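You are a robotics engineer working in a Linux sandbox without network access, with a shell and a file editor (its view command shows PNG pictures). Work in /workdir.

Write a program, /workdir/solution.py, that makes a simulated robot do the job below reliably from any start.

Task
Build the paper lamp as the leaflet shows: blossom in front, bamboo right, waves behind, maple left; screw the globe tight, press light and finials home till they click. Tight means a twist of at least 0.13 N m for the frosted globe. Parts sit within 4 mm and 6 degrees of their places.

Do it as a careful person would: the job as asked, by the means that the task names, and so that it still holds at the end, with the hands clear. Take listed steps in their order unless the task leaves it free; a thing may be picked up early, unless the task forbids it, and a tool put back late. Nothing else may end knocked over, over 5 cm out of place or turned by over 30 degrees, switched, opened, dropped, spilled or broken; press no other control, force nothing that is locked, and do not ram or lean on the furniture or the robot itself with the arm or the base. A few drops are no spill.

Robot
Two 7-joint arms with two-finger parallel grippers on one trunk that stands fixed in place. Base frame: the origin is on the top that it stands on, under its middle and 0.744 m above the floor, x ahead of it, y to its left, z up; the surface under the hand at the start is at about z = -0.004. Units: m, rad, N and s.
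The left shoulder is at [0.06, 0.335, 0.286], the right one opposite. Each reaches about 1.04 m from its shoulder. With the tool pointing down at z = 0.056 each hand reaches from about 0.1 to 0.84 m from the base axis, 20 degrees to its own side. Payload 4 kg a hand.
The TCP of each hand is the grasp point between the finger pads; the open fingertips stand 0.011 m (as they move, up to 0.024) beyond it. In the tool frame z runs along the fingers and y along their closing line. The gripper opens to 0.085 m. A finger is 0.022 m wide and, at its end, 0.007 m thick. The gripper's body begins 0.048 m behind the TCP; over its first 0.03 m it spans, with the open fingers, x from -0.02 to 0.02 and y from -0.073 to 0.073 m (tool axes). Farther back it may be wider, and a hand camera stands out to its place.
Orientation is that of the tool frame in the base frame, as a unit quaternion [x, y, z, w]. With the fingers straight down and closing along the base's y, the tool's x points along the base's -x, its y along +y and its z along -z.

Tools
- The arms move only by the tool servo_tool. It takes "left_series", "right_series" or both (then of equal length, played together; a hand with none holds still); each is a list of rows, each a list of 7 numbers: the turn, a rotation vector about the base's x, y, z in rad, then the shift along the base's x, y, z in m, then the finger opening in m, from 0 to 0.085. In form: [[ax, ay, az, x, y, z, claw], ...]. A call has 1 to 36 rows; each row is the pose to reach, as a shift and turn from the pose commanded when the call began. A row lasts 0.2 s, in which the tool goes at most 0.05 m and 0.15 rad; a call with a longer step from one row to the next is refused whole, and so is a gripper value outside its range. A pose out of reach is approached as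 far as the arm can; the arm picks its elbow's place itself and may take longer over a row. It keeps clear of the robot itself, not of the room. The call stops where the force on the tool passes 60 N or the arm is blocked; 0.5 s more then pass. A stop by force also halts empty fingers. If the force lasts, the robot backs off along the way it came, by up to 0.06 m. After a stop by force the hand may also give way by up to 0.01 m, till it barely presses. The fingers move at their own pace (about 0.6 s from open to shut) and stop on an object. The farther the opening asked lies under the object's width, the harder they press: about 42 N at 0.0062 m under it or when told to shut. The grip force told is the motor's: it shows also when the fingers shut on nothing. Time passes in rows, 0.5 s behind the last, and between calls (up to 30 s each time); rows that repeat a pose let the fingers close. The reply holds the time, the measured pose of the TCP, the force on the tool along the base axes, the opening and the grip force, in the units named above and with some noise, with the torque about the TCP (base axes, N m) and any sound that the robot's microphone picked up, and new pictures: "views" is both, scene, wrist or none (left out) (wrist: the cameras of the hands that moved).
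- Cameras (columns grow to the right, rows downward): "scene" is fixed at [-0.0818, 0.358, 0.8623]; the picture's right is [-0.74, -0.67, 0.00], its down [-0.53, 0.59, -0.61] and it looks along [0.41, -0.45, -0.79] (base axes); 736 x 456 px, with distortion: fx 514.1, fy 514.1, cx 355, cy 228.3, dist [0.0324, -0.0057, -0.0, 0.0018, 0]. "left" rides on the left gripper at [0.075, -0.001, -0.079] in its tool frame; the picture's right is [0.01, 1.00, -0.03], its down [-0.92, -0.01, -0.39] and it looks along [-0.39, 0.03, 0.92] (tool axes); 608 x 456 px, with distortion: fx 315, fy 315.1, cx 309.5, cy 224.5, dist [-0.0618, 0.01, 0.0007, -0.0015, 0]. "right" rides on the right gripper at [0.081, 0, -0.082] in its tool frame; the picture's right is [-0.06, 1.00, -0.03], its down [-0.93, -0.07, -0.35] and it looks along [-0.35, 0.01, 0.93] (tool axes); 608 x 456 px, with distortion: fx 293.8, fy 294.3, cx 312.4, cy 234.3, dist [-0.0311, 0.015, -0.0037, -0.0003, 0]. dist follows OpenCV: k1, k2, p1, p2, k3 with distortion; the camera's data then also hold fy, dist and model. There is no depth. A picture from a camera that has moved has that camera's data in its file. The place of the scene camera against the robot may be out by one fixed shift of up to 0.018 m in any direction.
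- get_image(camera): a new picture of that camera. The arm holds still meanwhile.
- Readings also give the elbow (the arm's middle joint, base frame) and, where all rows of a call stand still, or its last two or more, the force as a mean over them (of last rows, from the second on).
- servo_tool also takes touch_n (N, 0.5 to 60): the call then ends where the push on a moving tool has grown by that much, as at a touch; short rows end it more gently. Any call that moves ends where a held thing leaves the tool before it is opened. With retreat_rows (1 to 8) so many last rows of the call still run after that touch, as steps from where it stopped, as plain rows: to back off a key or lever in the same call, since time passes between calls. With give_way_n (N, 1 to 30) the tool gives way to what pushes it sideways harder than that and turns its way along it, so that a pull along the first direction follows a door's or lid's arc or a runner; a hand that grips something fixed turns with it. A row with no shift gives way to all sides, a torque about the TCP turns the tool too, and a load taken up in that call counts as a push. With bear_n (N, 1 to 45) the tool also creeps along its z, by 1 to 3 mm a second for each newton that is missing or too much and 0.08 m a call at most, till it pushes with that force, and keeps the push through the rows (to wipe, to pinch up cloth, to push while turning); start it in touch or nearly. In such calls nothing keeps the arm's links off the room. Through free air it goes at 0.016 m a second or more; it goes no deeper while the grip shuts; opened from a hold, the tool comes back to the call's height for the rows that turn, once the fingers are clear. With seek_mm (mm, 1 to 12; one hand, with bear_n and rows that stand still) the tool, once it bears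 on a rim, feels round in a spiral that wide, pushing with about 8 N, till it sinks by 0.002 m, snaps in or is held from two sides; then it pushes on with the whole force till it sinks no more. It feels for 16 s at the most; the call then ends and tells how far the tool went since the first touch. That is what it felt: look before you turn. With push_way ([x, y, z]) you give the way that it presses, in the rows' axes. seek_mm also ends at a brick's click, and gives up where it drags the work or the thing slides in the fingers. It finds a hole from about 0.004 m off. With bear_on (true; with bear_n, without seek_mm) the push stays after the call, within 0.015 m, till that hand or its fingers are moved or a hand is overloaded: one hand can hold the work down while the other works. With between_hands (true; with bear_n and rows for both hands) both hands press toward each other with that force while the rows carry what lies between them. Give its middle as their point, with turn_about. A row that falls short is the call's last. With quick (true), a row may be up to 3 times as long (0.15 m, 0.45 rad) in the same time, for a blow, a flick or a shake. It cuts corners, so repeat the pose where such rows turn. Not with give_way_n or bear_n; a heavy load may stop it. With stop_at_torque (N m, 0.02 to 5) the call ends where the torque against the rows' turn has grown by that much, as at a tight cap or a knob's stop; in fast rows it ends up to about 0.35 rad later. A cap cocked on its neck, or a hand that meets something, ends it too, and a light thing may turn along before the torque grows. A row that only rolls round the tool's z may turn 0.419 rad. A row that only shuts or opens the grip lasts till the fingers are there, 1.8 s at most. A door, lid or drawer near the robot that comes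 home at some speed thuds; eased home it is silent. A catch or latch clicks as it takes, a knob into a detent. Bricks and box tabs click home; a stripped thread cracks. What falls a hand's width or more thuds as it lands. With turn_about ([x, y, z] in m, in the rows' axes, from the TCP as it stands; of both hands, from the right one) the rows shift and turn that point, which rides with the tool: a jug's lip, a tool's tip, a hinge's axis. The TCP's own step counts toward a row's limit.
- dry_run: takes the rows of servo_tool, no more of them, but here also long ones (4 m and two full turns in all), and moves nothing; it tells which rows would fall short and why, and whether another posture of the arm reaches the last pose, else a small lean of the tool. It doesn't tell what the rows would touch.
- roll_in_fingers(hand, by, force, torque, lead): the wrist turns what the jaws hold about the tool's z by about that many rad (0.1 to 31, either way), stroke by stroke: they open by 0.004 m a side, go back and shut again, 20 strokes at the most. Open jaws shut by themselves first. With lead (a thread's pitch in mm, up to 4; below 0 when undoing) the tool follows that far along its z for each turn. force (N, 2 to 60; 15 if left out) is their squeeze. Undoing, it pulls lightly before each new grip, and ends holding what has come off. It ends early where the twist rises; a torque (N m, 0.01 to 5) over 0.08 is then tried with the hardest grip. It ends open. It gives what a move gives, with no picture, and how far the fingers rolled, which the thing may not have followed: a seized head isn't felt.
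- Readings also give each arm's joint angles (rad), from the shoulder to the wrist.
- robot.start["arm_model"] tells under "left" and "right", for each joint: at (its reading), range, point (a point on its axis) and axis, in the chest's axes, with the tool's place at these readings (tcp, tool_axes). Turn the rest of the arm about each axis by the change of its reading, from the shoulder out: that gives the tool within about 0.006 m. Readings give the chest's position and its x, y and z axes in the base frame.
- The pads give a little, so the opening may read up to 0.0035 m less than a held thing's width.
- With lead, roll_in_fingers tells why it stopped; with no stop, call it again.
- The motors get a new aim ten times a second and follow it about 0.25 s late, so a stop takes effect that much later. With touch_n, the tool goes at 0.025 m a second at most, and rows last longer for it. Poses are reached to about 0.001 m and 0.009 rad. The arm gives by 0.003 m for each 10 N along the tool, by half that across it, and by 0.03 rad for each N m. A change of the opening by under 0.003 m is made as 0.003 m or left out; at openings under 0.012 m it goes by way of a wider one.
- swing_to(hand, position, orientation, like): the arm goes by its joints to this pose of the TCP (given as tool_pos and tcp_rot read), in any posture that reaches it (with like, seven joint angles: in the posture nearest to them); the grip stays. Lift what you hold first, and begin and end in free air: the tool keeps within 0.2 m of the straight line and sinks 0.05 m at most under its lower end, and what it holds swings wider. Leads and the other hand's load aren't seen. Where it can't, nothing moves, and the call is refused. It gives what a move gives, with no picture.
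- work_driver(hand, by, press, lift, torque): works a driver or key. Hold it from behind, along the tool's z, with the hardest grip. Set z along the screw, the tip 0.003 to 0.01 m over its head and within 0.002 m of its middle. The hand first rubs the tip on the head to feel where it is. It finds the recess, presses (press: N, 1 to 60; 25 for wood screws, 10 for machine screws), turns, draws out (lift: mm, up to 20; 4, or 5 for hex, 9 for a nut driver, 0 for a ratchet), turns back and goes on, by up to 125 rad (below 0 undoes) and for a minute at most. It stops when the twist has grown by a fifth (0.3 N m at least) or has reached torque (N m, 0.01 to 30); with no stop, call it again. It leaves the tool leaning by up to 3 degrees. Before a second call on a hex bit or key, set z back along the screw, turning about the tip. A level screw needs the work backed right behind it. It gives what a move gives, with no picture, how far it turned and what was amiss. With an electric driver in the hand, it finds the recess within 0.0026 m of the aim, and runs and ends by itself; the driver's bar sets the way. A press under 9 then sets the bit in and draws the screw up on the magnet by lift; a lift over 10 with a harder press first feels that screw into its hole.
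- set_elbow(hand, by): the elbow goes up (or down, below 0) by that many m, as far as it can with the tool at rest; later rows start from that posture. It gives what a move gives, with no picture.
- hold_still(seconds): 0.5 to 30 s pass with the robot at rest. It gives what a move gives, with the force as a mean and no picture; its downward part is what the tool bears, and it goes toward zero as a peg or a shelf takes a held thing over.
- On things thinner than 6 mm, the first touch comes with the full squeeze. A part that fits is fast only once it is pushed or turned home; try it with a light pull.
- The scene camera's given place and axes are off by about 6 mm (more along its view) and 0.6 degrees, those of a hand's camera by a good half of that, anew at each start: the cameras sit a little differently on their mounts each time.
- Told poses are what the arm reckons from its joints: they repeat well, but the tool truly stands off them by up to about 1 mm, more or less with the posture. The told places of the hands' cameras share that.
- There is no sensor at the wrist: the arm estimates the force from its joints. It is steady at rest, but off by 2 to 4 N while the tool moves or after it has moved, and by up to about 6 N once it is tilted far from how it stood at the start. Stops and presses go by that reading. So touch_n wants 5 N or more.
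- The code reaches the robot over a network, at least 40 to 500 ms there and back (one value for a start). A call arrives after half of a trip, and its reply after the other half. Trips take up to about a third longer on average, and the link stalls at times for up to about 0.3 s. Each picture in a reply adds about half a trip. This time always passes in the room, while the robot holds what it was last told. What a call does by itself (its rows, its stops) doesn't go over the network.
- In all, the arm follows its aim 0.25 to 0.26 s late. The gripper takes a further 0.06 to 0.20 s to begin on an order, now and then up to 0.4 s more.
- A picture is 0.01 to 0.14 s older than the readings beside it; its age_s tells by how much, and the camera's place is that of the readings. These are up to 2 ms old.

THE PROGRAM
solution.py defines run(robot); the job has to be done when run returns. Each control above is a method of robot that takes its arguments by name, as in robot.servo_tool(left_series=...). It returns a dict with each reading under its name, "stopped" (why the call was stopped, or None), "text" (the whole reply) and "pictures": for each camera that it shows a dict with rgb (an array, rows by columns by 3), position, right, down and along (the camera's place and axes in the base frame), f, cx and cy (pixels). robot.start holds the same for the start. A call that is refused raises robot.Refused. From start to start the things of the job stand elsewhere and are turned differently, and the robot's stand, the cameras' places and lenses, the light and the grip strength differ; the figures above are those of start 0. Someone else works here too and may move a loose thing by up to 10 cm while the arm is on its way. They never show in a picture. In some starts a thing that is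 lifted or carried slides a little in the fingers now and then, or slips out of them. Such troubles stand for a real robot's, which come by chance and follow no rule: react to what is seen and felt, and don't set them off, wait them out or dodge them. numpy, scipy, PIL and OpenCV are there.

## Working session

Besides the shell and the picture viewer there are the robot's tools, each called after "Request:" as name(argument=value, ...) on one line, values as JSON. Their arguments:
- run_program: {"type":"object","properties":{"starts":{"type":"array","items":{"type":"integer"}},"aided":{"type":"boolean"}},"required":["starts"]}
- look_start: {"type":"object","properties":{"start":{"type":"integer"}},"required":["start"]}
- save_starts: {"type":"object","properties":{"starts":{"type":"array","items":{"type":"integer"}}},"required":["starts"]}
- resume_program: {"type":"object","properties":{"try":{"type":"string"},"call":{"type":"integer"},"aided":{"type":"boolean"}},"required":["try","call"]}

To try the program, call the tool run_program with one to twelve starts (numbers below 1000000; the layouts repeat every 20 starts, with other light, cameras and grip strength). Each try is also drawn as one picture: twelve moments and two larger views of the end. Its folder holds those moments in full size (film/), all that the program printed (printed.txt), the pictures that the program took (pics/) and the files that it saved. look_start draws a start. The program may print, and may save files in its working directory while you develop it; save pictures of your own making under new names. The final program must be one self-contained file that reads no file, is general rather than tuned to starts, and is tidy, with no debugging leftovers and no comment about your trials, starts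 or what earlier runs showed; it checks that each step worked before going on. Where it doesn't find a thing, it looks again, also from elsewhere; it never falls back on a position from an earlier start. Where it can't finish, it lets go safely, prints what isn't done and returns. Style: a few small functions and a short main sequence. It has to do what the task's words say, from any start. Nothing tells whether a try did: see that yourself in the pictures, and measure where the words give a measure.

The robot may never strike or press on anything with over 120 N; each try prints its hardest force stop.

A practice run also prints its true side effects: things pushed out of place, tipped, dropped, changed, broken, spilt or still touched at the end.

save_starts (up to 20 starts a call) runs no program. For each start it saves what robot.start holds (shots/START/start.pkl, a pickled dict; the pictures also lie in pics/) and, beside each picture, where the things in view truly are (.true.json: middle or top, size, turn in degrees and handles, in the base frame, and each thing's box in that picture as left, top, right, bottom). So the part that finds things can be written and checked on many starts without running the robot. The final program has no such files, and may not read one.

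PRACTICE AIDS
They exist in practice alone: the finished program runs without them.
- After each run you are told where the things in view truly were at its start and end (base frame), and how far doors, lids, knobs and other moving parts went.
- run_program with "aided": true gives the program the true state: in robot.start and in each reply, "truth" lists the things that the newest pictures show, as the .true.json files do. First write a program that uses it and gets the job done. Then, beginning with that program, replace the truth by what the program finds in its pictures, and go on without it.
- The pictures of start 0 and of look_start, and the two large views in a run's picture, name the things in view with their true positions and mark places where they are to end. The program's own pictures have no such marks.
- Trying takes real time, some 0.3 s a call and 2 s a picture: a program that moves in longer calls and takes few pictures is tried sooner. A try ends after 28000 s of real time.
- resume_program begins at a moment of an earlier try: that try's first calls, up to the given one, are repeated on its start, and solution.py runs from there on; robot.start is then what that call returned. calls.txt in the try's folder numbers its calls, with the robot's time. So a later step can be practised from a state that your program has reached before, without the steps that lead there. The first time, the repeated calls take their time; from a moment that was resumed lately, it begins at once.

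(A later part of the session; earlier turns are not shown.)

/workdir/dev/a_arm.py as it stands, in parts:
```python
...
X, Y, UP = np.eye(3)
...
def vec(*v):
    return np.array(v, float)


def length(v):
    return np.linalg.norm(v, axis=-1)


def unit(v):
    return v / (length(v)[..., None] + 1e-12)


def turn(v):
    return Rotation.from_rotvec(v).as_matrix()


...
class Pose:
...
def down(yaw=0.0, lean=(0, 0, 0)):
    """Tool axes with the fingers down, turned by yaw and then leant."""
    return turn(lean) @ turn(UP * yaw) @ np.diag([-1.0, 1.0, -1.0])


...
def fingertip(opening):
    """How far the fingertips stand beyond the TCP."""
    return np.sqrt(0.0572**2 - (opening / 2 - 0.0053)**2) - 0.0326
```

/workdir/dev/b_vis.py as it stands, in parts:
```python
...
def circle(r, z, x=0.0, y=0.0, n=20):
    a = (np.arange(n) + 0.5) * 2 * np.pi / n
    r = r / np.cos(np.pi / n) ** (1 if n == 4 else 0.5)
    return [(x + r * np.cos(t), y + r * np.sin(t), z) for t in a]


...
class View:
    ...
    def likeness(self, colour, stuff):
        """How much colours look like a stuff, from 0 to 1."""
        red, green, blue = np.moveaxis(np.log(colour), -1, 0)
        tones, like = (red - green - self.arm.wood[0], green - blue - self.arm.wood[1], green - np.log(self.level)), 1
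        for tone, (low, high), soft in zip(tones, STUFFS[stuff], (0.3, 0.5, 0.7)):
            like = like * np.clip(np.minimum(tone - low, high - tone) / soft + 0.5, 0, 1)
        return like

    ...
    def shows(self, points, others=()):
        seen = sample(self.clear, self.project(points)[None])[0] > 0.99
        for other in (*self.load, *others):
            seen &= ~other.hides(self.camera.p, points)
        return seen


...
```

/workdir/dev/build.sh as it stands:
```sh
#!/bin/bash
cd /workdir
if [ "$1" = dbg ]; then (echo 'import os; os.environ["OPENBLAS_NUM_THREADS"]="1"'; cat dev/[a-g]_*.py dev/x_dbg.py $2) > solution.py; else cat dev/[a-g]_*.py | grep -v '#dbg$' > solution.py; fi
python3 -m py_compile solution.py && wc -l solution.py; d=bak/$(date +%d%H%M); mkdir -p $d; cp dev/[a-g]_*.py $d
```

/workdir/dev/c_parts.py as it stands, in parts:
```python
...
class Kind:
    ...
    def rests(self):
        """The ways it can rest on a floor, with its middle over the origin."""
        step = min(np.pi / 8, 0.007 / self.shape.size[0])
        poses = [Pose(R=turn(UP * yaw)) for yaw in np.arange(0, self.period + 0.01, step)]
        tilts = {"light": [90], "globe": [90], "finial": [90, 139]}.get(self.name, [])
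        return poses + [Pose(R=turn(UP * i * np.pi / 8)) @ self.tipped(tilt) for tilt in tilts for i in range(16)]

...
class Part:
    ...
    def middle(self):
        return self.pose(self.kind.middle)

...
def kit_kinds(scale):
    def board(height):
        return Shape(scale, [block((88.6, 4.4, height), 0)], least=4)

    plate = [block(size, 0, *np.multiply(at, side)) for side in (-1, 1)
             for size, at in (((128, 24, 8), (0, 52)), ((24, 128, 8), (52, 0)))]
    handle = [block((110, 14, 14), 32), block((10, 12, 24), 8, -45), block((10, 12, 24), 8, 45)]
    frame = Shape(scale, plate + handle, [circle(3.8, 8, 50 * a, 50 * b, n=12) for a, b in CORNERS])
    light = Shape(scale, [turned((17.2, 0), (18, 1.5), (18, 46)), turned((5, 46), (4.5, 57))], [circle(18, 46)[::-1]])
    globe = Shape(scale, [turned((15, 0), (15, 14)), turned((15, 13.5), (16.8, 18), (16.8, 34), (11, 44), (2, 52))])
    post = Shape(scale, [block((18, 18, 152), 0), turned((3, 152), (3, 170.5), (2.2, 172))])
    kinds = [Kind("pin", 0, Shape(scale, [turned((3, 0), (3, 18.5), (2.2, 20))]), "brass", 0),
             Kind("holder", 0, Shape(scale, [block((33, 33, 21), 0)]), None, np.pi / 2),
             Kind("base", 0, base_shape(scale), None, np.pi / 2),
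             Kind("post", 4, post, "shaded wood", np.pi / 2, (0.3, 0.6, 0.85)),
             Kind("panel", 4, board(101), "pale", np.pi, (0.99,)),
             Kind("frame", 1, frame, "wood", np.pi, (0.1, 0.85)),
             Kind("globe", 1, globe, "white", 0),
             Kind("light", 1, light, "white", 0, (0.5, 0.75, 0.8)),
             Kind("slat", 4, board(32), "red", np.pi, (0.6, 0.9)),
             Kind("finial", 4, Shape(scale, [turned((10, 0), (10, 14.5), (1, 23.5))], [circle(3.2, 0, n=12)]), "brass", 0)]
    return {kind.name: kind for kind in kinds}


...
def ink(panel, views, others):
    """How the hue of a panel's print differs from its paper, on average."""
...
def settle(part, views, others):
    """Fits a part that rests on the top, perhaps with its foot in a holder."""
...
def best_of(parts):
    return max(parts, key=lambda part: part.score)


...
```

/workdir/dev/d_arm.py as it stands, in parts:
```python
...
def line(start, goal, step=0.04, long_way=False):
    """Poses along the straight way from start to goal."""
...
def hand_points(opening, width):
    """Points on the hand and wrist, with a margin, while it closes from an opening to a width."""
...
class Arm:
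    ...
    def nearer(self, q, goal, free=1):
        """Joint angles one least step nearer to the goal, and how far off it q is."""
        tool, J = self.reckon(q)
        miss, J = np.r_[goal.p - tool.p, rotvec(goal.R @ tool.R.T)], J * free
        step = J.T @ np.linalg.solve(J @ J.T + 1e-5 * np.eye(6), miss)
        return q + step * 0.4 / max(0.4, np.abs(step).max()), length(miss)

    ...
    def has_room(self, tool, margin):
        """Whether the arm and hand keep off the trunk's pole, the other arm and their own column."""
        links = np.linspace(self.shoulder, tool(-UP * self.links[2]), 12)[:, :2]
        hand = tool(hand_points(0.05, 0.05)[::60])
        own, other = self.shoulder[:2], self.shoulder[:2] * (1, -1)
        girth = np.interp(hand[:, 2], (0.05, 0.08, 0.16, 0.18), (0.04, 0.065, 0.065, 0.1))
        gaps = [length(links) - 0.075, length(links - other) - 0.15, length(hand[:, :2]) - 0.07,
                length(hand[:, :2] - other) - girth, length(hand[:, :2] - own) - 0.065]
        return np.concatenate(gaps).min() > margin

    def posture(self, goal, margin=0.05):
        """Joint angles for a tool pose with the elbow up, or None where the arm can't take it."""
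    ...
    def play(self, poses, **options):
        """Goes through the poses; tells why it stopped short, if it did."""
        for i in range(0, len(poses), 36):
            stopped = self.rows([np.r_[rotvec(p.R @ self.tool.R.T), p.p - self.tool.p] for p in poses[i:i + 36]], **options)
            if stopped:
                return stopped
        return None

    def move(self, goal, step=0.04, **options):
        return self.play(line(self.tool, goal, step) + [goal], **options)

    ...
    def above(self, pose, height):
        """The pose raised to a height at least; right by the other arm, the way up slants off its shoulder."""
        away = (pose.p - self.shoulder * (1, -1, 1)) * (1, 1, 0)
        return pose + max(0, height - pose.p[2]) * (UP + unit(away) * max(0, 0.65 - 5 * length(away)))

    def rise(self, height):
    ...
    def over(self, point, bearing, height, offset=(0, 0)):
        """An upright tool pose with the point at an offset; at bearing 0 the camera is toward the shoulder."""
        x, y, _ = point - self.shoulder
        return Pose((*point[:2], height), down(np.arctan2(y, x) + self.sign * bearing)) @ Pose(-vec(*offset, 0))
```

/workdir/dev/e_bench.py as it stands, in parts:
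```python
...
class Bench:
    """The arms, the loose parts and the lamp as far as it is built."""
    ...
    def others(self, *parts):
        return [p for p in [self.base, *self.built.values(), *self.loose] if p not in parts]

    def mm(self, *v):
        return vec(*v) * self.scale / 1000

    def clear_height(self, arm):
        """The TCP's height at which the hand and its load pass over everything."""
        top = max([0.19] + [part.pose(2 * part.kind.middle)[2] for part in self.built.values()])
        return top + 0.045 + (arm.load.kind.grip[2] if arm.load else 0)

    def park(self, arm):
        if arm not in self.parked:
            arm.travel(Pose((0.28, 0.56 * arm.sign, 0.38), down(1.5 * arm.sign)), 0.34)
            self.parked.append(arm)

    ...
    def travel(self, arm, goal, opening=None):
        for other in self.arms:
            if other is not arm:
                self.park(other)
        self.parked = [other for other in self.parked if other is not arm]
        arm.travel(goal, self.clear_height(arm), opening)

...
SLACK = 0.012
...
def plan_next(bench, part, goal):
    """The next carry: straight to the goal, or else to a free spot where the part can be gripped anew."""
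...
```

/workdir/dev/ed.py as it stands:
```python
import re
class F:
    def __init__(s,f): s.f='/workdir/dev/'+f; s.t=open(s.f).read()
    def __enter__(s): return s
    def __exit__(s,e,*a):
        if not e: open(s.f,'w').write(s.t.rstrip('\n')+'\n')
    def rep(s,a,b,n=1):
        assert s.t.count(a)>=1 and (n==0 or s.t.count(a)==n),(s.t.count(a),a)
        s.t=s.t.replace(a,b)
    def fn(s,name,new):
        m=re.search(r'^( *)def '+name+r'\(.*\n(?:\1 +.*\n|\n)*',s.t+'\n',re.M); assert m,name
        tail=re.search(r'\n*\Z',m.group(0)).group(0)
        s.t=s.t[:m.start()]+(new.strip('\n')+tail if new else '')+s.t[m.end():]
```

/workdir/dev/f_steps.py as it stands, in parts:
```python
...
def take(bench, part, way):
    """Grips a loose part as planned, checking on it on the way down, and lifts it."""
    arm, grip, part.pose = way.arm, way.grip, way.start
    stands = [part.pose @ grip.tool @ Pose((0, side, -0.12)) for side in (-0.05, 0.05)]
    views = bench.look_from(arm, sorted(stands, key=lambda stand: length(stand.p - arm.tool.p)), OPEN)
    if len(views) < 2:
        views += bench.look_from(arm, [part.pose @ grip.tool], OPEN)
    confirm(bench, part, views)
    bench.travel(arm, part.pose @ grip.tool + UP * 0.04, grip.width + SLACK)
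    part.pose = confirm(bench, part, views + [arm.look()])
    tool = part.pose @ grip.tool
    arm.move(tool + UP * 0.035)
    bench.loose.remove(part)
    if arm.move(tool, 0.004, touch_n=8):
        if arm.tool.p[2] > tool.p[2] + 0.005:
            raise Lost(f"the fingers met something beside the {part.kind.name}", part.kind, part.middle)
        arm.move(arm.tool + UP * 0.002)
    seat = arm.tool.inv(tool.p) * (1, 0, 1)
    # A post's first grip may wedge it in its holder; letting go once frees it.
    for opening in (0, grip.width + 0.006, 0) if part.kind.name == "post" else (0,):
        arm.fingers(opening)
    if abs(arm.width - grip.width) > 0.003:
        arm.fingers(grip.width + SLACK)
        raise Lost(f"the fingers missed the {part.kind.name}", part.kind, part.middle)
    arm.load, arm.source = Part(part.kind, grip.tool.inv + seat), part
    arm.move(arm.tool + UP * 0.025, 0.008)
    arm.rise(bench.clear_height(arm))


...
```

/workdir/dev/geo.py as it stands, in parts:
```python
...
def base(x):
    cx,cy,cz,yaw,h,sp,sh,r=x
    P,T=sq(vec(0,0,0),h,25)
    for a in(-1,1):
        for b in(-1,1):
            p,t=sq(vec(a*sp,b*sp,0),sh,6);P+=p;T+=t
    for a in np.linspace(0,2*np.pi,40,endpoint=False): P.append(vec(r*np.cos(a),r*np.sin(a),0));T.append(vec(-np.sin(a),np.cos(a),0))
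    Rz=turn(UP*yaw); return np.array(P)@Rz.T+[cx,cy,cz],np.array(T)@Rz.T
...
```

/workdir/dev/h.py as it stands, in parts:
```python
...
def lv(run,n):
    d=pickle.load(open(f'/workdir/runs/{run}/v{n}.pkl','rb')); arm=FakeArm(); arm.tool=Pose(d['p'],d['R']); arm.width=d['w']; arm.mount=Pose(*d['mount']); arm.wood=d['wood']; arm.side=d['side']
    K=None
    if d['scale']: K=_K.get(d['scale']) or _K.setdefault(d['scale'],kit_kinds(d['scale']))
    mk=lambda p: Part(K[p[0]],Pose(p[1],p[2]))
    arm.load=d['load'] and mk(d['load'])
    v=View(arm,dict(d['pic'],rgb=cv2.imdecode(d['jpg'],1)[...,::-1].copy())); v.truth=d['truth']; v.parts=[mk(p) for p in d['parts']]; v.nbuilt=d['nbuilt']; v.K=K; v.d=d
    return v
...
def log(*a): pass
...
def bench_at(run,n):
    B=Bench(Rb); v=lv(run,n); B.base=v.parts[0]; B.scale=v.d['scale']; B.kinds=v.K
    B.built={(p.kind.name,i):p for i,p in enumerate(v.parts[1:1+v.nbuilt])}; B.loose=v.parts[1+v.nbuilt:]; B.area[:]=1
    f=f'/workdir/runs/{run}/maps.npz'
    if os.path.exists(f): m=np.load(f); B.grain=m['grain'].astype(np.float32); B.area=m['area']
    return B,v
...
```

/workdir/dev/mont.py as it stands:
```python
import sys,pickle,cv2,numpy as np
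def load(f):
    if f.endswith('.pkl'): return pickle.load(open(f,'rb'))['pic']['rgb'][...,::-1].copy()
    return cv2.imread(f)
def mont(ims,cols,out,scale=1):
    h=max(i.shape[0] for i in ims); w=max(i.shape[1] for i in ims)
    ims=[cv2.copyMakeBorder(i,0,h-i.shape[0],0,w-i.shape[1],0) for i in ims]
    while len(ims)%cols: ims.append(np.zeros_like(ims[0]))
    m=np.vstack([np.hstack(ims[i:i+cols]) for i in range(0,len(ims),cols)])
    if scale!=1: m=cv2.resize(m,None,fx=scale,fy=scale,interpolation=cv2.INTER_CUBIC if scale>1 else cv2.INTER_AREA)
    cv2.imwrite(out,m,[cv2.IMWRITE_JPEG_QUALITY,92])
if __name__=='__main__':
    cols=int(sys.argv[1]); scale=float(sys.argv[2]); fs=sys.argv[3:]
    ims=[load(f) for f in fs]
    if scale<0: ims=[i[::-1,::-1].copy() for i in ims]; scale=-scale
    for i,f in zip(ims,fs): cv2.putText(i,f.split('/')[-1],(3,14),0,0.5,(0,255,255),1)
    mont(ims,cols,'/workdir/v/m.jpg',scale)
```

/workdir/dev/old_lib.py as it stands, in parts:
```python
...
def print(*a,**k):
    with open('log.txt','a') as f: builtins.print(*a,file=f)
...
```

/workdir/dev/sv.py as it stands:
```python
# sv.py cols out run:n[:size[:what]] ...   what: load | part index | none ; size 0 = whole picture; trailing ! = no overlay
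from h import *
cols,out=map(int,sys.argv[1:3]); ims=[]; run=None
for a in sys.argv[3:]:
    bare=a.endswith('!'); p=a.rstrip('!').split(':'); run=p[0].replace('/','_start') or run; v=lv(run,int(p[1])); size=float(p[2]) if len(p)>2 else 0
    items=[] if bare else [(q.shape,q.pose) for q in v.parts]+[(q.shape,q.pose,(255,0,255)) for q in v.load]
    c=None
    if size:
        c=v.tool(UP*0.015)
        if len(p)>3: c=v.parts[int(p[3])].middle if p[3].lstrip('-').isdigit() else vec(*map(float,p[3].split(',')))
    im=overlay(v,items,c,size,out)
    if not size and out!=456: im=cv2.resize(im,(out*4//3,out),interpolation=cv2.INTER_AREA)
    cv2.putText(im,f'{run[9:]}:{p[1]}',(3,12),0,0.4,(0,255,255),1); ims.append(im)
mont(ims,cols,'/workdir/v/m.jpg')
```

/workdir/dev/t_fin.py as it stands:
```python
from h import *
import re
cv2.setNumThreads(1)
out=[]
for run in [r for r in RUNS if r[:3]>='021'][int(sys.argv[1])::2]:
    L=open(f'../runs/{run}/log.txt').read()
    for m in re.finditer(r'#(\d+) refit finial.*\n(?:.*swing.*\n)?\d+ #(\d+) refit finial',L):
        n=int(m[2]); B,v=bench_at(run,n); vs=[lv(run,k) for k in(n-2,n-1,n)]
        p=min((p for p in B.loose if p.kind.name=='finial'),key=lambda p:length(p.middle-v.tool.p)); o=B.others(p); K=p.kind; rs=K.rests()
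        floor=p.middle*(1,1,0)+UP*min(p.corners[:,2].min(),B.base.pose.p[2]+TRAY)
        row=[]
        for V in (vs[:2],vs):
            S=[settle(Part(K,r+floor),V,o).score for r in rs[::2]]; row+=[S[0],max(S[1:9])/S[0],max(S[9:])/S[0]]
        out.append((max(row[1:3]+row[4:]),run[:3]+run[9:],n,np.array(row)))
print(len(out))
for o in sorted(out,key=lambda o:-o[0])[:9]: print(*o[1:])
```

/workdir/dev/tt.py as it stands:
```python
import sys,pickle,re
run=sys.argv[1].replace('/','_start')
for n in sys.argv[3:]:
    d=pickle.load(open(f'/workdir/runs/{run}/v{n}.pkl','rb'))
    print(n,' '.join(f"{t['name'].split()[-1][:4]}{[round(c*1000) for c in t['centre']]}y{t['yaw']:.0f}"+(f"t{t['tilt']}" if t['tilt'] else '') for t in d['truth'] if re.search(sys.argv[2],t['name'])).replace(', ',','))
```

View /workdir/v/m.jpg

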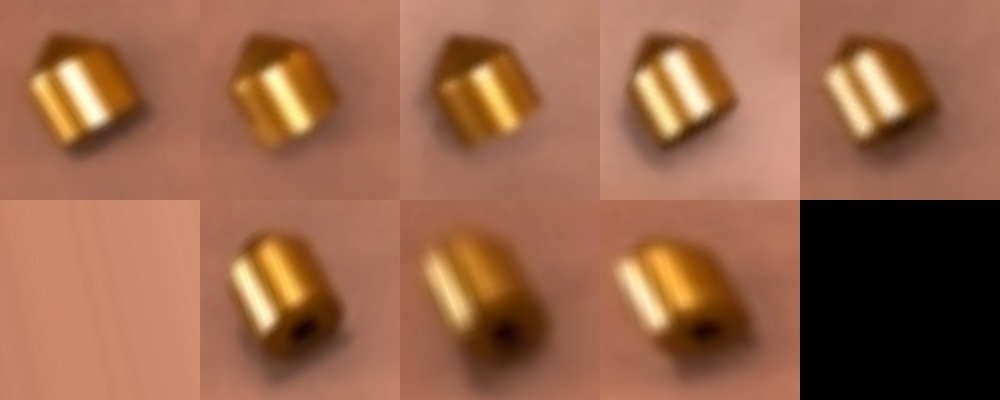

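```bash
cd /workdir/dev && python3 - <<'E'
from ed import F
with F('c_parts.py') as f:
    f.rep("(10, 14.5), (1, 23.5)","(10, 14.5), (0.7, 22.7)")
    f.fn('marked','''def streaked(finial, views, others):
    """How far the gleams on a lying finial run along its axis, from 0 to 1."""
    up = unit(finial.pose.R[2] * (1, 1, 0))
    points = [turn(UP * angle) @ up * 10 + UP * z for angle in np.linspace(-0.8, 0.8, 7) for z in (2, 5.5, 9, 12.5)]
    points = finial.pose(vec(*points) * finial.shape.scale / 1000)
    tones = [np.log(view.colours(points).sum(1)).reshape(7, 4) for view in views if view.shows(points, others).all()]
    return sum(tone.mean(1).var() for tone in tones) / (sum(tone.var() for tone in tones) + 0.01)


def marked(part, views, others):
    """How well the marks show that tell a part from its look-alikes: a print, or brass on top or round about."""
    def brass(points):
        colours = np.concatenate([view.colours(points)[view.shows(points, others)] for view in views])
        return views[0].likeness(colours, "brass").sum() / (len(colours) + 1)

    if part.kind.name == "panel":
        return min(1, 0.5 + 8 * length(ink(part, views, others)))
    if part.kind.name == "finial":
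        likely = 1 if part.upright else 0.87 if part.pose.R[2, 2] < -0.4 else 0.65 + 0.7 * streaked(part, views, others)**2
        return likely * (1 - brass(part.middle + circle(0.017, 0)))**2
    top = brass(part.pose(np.outer(np.linspace(0.88, 0.97, 4), part.shape.size * UP)))
    return {"post": 0.5 + 0.7 * top, "light": 0.7 + 0.5 * top, "globe": 1 - top}.get(part.kind.name, 1)
''')
E
cat > t_tmp.py <<'E'
from h import *
B,v=bench_at('023_start319',169); p=B.loose[-1]; K=p.kind
for ns in ((161,162,163,164),(165,166,167,168),(160,161),(163,164),(161,162)):
    vs=[lv('023_start319',n) for n in ns]
    floor=p.middle*(1,1,0)+UP*B.base.pose.p[2]
    F=[settle(Part(K,q+floor),vs,B.others(p)) for q in K.rests()[::2]]; b=best_of(F[1:]); a=b.pose.R[:,2]
    sec=max(f.score for f in F[1:] if f.pose.R[:,2]@a<.8)
    print(f'{F[0].score:.2f}/{b.score:.2f}/{sec:.2f}@{np.degrees(np.arctan2(a[1],a[0])):.0f}',end='  ')
E
OPENBLAS_NUM_THREADS=1 python3 t_tmp.py; sed -i 's/\[:9\]: print/[:5]: print/' t_fin.py; (OPENBLAS_NUM_THREADS=1 python3 t_fin.py 0 > /tmp/p0 2>&1 &  OPENBLAS_NUM_THREADS=1 python3 t_fin.py 1 > /tmp/p1 2>&1; wait); cat /tmp/p0 /tmp/p1
```

```text
0.33/0.35/0.30@74  0.38/0.55/0.41@-153  0.41/0.69/0.37@-148  0.24/0.35/0.31@-142  0.38/0.64/0.40@-149  58
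022301 167 [0.44 0.8  0.77 0.35 0.89 0.8 ]
023315 154 [0.33 0.77 0.89 0.36 0.66 0.7 ]
022301 140 [0.4  0.81 0.72 0.38 0.75 0.65]
023313 160 [0.36 0.8  0.72 0.34 0.71 0.66]
023313 156 [0.57 0.55 0.8  0.44 0.66 0.71]
68
023302 171 [0.31 0.68 1.4  0.28 0.75 1.55]
022302 186 [0.35 0.77 1.46 0.36 0.75 1.37]
022302 200 [0.27 0.84 1.14 0.24 0.99 1.3 ]
022302 182 [0.37 0.86 1.28 0.31 0.8  1.21]
023307 169 [0.44 0.86 0.7  0.45 0.74 0.69]
```

```bash
cd /workdir/dev; cat > /tmp/e.py <<'E'

def run(robot):
    B=Bench(robot); P=vec(.086,.275,.003)
    for arm,other in (B.arms[::-1],B.arms):
        B.parked=[]; B.park(other)
        away=unit((P-vec(.06,.335,0))*(1,1,0)); az=np.arctan2(away[1],away[0])
        for flip in (0,np.pi):
            R=down(az+flip,np.cross(UP,away)*0.7); tool=Pose(P,R)@Pose(UP*(.003-fingertip(.02)))
            arm.has_room=lambda *a:True
            top=tool+(UP*.25+away*.12)
            if arm.posture(top) is None: print(arm.side,flip,'no posture'); continue
            try: arm.travel(top,.3,.031)
            except Mishap as m: print(m); continue
            for name,path in (('slant',line(top,tool+(UP*.03+away*.03))+line(tool+(UP*.03+away*.03),tool+UP*.004,.008)),):
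                r=robot.dry_run(**{arm.side+'_series':[[0,0,0,*map(float,p.p-arm.tool.p),.031] for p in path]})
                print(arm.side,round(flip),len(path),r['text'][:420])
            arm.play(path+path[-1:]); print('  got',((arm.tool.p-path[-1].p)*1000).round(),arm.reply['stopped']); arm.move(top)
E
./build.sh dbg /tmp/e.py
```

```text
1575 solution.py
```

Request:
run_program(starts=[319], aided=true)

```text
start 319: the program ran to its end; ended at 66 s after 23 calls; force stops 0; side effects: none; picture: runs/024_start319/film.png
truly, at the start (base frame, m): lamp base middle [0.29, -0.029, 0.007], turned -80.0 degrees; grooved post middle [0.432, 0.203, 0.08], turned 105.0 degrees; grooved post middle [0.445, 0.153, 0.08], turned 105.0 degrees; grooved post middle [0.337, 0.187, 0.08], turned 106.0 degrees; grooved post middle [0.377, 0.135, 0.08], turned 105.0 degrees; lacquered slat middle [0.308, -0.333, 0.014], turned 97.0 degrees; blossom panel middle [0.425, -0.318, 0.047], turned -83.0 degrees; lacquered slat middle [0.274, -0.21, 0.014], turned 90.0 degrees; bamboo panel middle [0.503, -0.308, 0.047], turned 97.0 degrees; lacquered slat middle [0.34, -0.318, 0.014], turned 107.0 degrees; wave panel middle [0.489, -0.192, 0.047], turned -83.0 degrees; lacquered slat middle [0.344, -0.211, 0.014], turned 97.0 degrees; maple panel middle [0.409, -0.202, 0.047], turned -83.0 degrees; top frame middle [0.373, 0.285, 0.021], turned 105.0 degrees; battery light middle [0.27, 0.23, 0.016], turned 158.0 degrees; frosted globe middle [0.281, 0.154, 0.015], turned 166.0 degrees
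truly, at the end (base frame, m): lamp base middle [0.29, -0.029, 0.007], turned -80.0 degrees; grooved post middle [0.432, 0.203, 0.08], turned 105.0 degrees; grooved post middle [0.445, 0.153, 0.08], turned 105.0 degrees; grooved post middle [0.337, 0.187, 0.08], turned 106.0 degrees; grooved post middle [0.377, 0.135, 0.08], turned 105.0 degrees; lacquered slat middle [0.308, -0.333, 0.014], turned 97.0 degrees; lacquered slat middle [0.274, -0.21, 0.014], turned 90.0 degrees; wave panel middle [0.489, -0.192, 0.047], turned -83.0 degrees; lacquered slat middle [0.344, -0.211, 0.014], turned 97.0 degrees; maple panel middle [0.409, -0.202, 0.047], turned -83.0 degrees; top frame middle [0.373, 0.285, 0.021], turned 105.0 degrees; battery light middle [0.27, 0.23, 0.016], turned 158.0 degrees; frosted globe middle [0.281, 0.154, 0.015], turned 166.0 degrees; brass finial middle [0.086, 0.275, 0.004], turned -122.0 degrees; brass finial middle [0.212, 0.203, 0.009], turned 169.0 degrees; brass finial middle [0.249, 0.178, 0.009], turned 104.0 degrees
right 0 11 every row is in reach
  got [ 0.  1. -0.] None
right 3 11 every row is in reach
  got [-1. -0.  0.] None
left 0 no posture
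left 3 11 every row is in reach
  got [ 1. -0.  0.] None
```

```bash
cd /workdir/dev && cat > t_tmp.py <<'E'
from h import *
B,v=bench_at('023_start319',184); p=min(B.loose,key=lambda p:-p.middle[1]); 
w=plan_next(B,p,B.base.pose@Pose(B.mm(-50,-50,175))); arm=w.arm; tool=w.start@w.grip.tool; print(w.cost,tool.p,tool.R[:,2],tool.R[:,0])
goal=tool+UP*.04; over=arm.above(goal,B.clear_height(arm)); print(over.p); q=arm.posture(over+UP*.05); print(q)
for P in line(over+UP*.05,over)+line(over,goal):
    q,m=arm.nearer(arm.nearer(q,P)[0],P); H=P(hand_points(.03,.03)); d=length(H[:,:2]-(.06,.335)); print(P.p,q,arm.has_room(P,0),d.min().round(3),H[d.argmin(),2].round(2),d[H[:,2]>.15].min().round(3))
print(lv('023_start319',185).tool.p)
E
OPENBLAS_NUM_THREADS=1 python3 t_tmp.py; awk '$2>1640 && $2<1662' ../runs/023_start319/calls.txt | tr '\n' ';'
```

```text
22.34094032683871 [0.09 0.26 0.02] [-0.23  0.45 -0.87] [ 0.39 -0.77 -0.5 ]
[0.11 0.22 0.24]
[ 1.28  0.35  0.    1.63 -0.49  0.82 -2.11]
[0.11 0.22 0.26] [ 1.27  0.38 -0.01  1.68 -0.52  0.75 -2.07] True 0.101 0.25 0.101
[0.11 0.22 0.24] [ 1.26  0.41 -0.03  1.72 -0.55  0.69 -2.02] True 0.101 0.22 0.101
[0.11 0.23 0.2 ] [ 1.26  0.47 -0.06  1.75 -0.59  0.6  -1.97] True 0.092 0.19 0.092
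[0.1  0.24 0.17] [ 1.25  0.54 -0.1   1.78 -0.63  0.51 -1.92] True 0.083 0.15 0.083
[0.1  0.25 0.13] [ 1.23  0.61 -0.14  1.79 -0.66  0.42 -1.86] False 0.075 0.12 0.085
[0.1  0.26 0.1 ] [ 1.21  0.69 -0.19  1.79 -0.7   0.34 -1.81] False 0.066 0.08 0.076
[0.09 0.26 0.06] [ 1.19  0.78 -0.24  1.78 -0.72  0.25 -1.76] False 0.057 0.05 0.067
[0.13 0.19 0.24]
730 1641.4 s servo_tool;731 1641.7 s get_image;732 1643.7 s servo_tool;733 1643.9 s get_image;734 1645.6 s servo_tool;735 1649.4 s servo_tool;736 1652.8 s swing_to;737 1657.2 s servo_tool;
```

```bash
cd /workdir/dev && python3 - <<'E'
from ed import F
with F('d_arm.py') as f:
    f.rep('''        return pose + max(0, height - pose.p[2]) * (UP + unit(away) * max(0, 0.65 - 5 * length(away)))
''','''        lack = min(0.15, 0.06 + 0.5 * height) - length(away)
        return pose + (UP * max(0, height - pose.p[2]) + unit(away) * max(0, lack))
''')
with F('f_steps.py') as f:
    f.rep('''    bench.travel(arm, part.pose @ grip.tool + UP * 0.04, grip.width + SLACK)
''','''    tool = part.pose @ grip.tool
    bench.travel(arm, arm.above(tool, tool.p[2] + 0.04), grip.width + SLACK)
''')
    f.rep("arm.move(tool + UP * 0.035)","arm.move(arm.above(tool, tool.p[2] + 0.035))")
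E
OPENBLAS_NUM_THREADS=1 python3 t_tmp.py | cut -c1-100 | tail -5; python3 sv.py 4 300 022/305:127:0.22:0.357,-0.27,0.013! :128:0.22:0.357,-0.27,0.013! :129:0.22:0.357,-0.27,0.013! :130:0.22:0.357,-0.27,0.013!; python3 tt.py 022/305 'panel|base' 128
```

```text
[0.11 0.23 0.17] [ 1.22  0.52 -0.09  1.82 -0.66  0.5  -1.86] True 0.099 0.15 0.099
[0.1  0.24 0.13] [ 1.22  0.6  -0.13  1.81 -0.7   0.42 -1.81] True 0.085 0.12 0.096
[0.1  0.25 0.1 ] [ 1.21  0.69 -0.18  1.8  -0.73  0.34 -1.77] False 0.071 0.08 0.081
[0.09 0.26 0.06] [ 1.21  0.78 -0.22  1.78 -0.76  0.26 -1.73] False 0.057 0.05 0.067
[0.13 0.19 0.24]
128 base[345,-97,10]y-88 pane[295,-98,108]y-89 pane[345,-146,108]y-179 pane[357,-270,13]y106t90 pane[503,-231,52]y105t1
```

View /workdir/v/m.jpg

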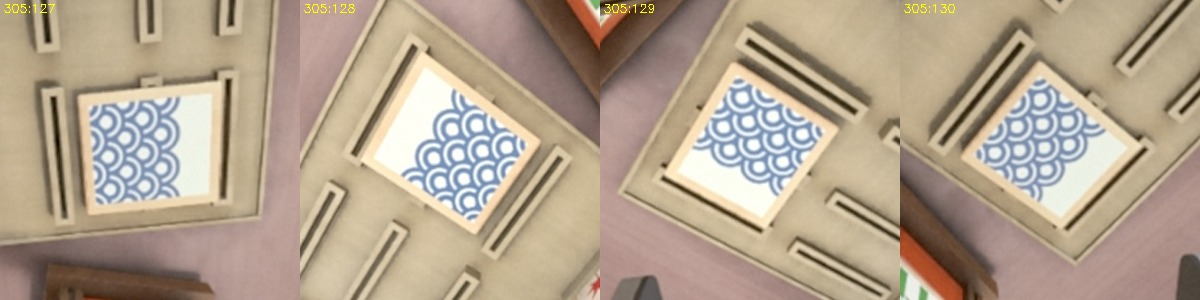

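```bash
cd /workdir/dev && sed -i 's/(0.05, 0.08, 0.16, 0.18), (0.04, 0.065, 0.065, 0.1)/(0.05, 0.12, 0.2), (0.04, 0.06, 0.1)/' d_arm.py && ./build.sh dbg
```

```text
1560 solution.py
```

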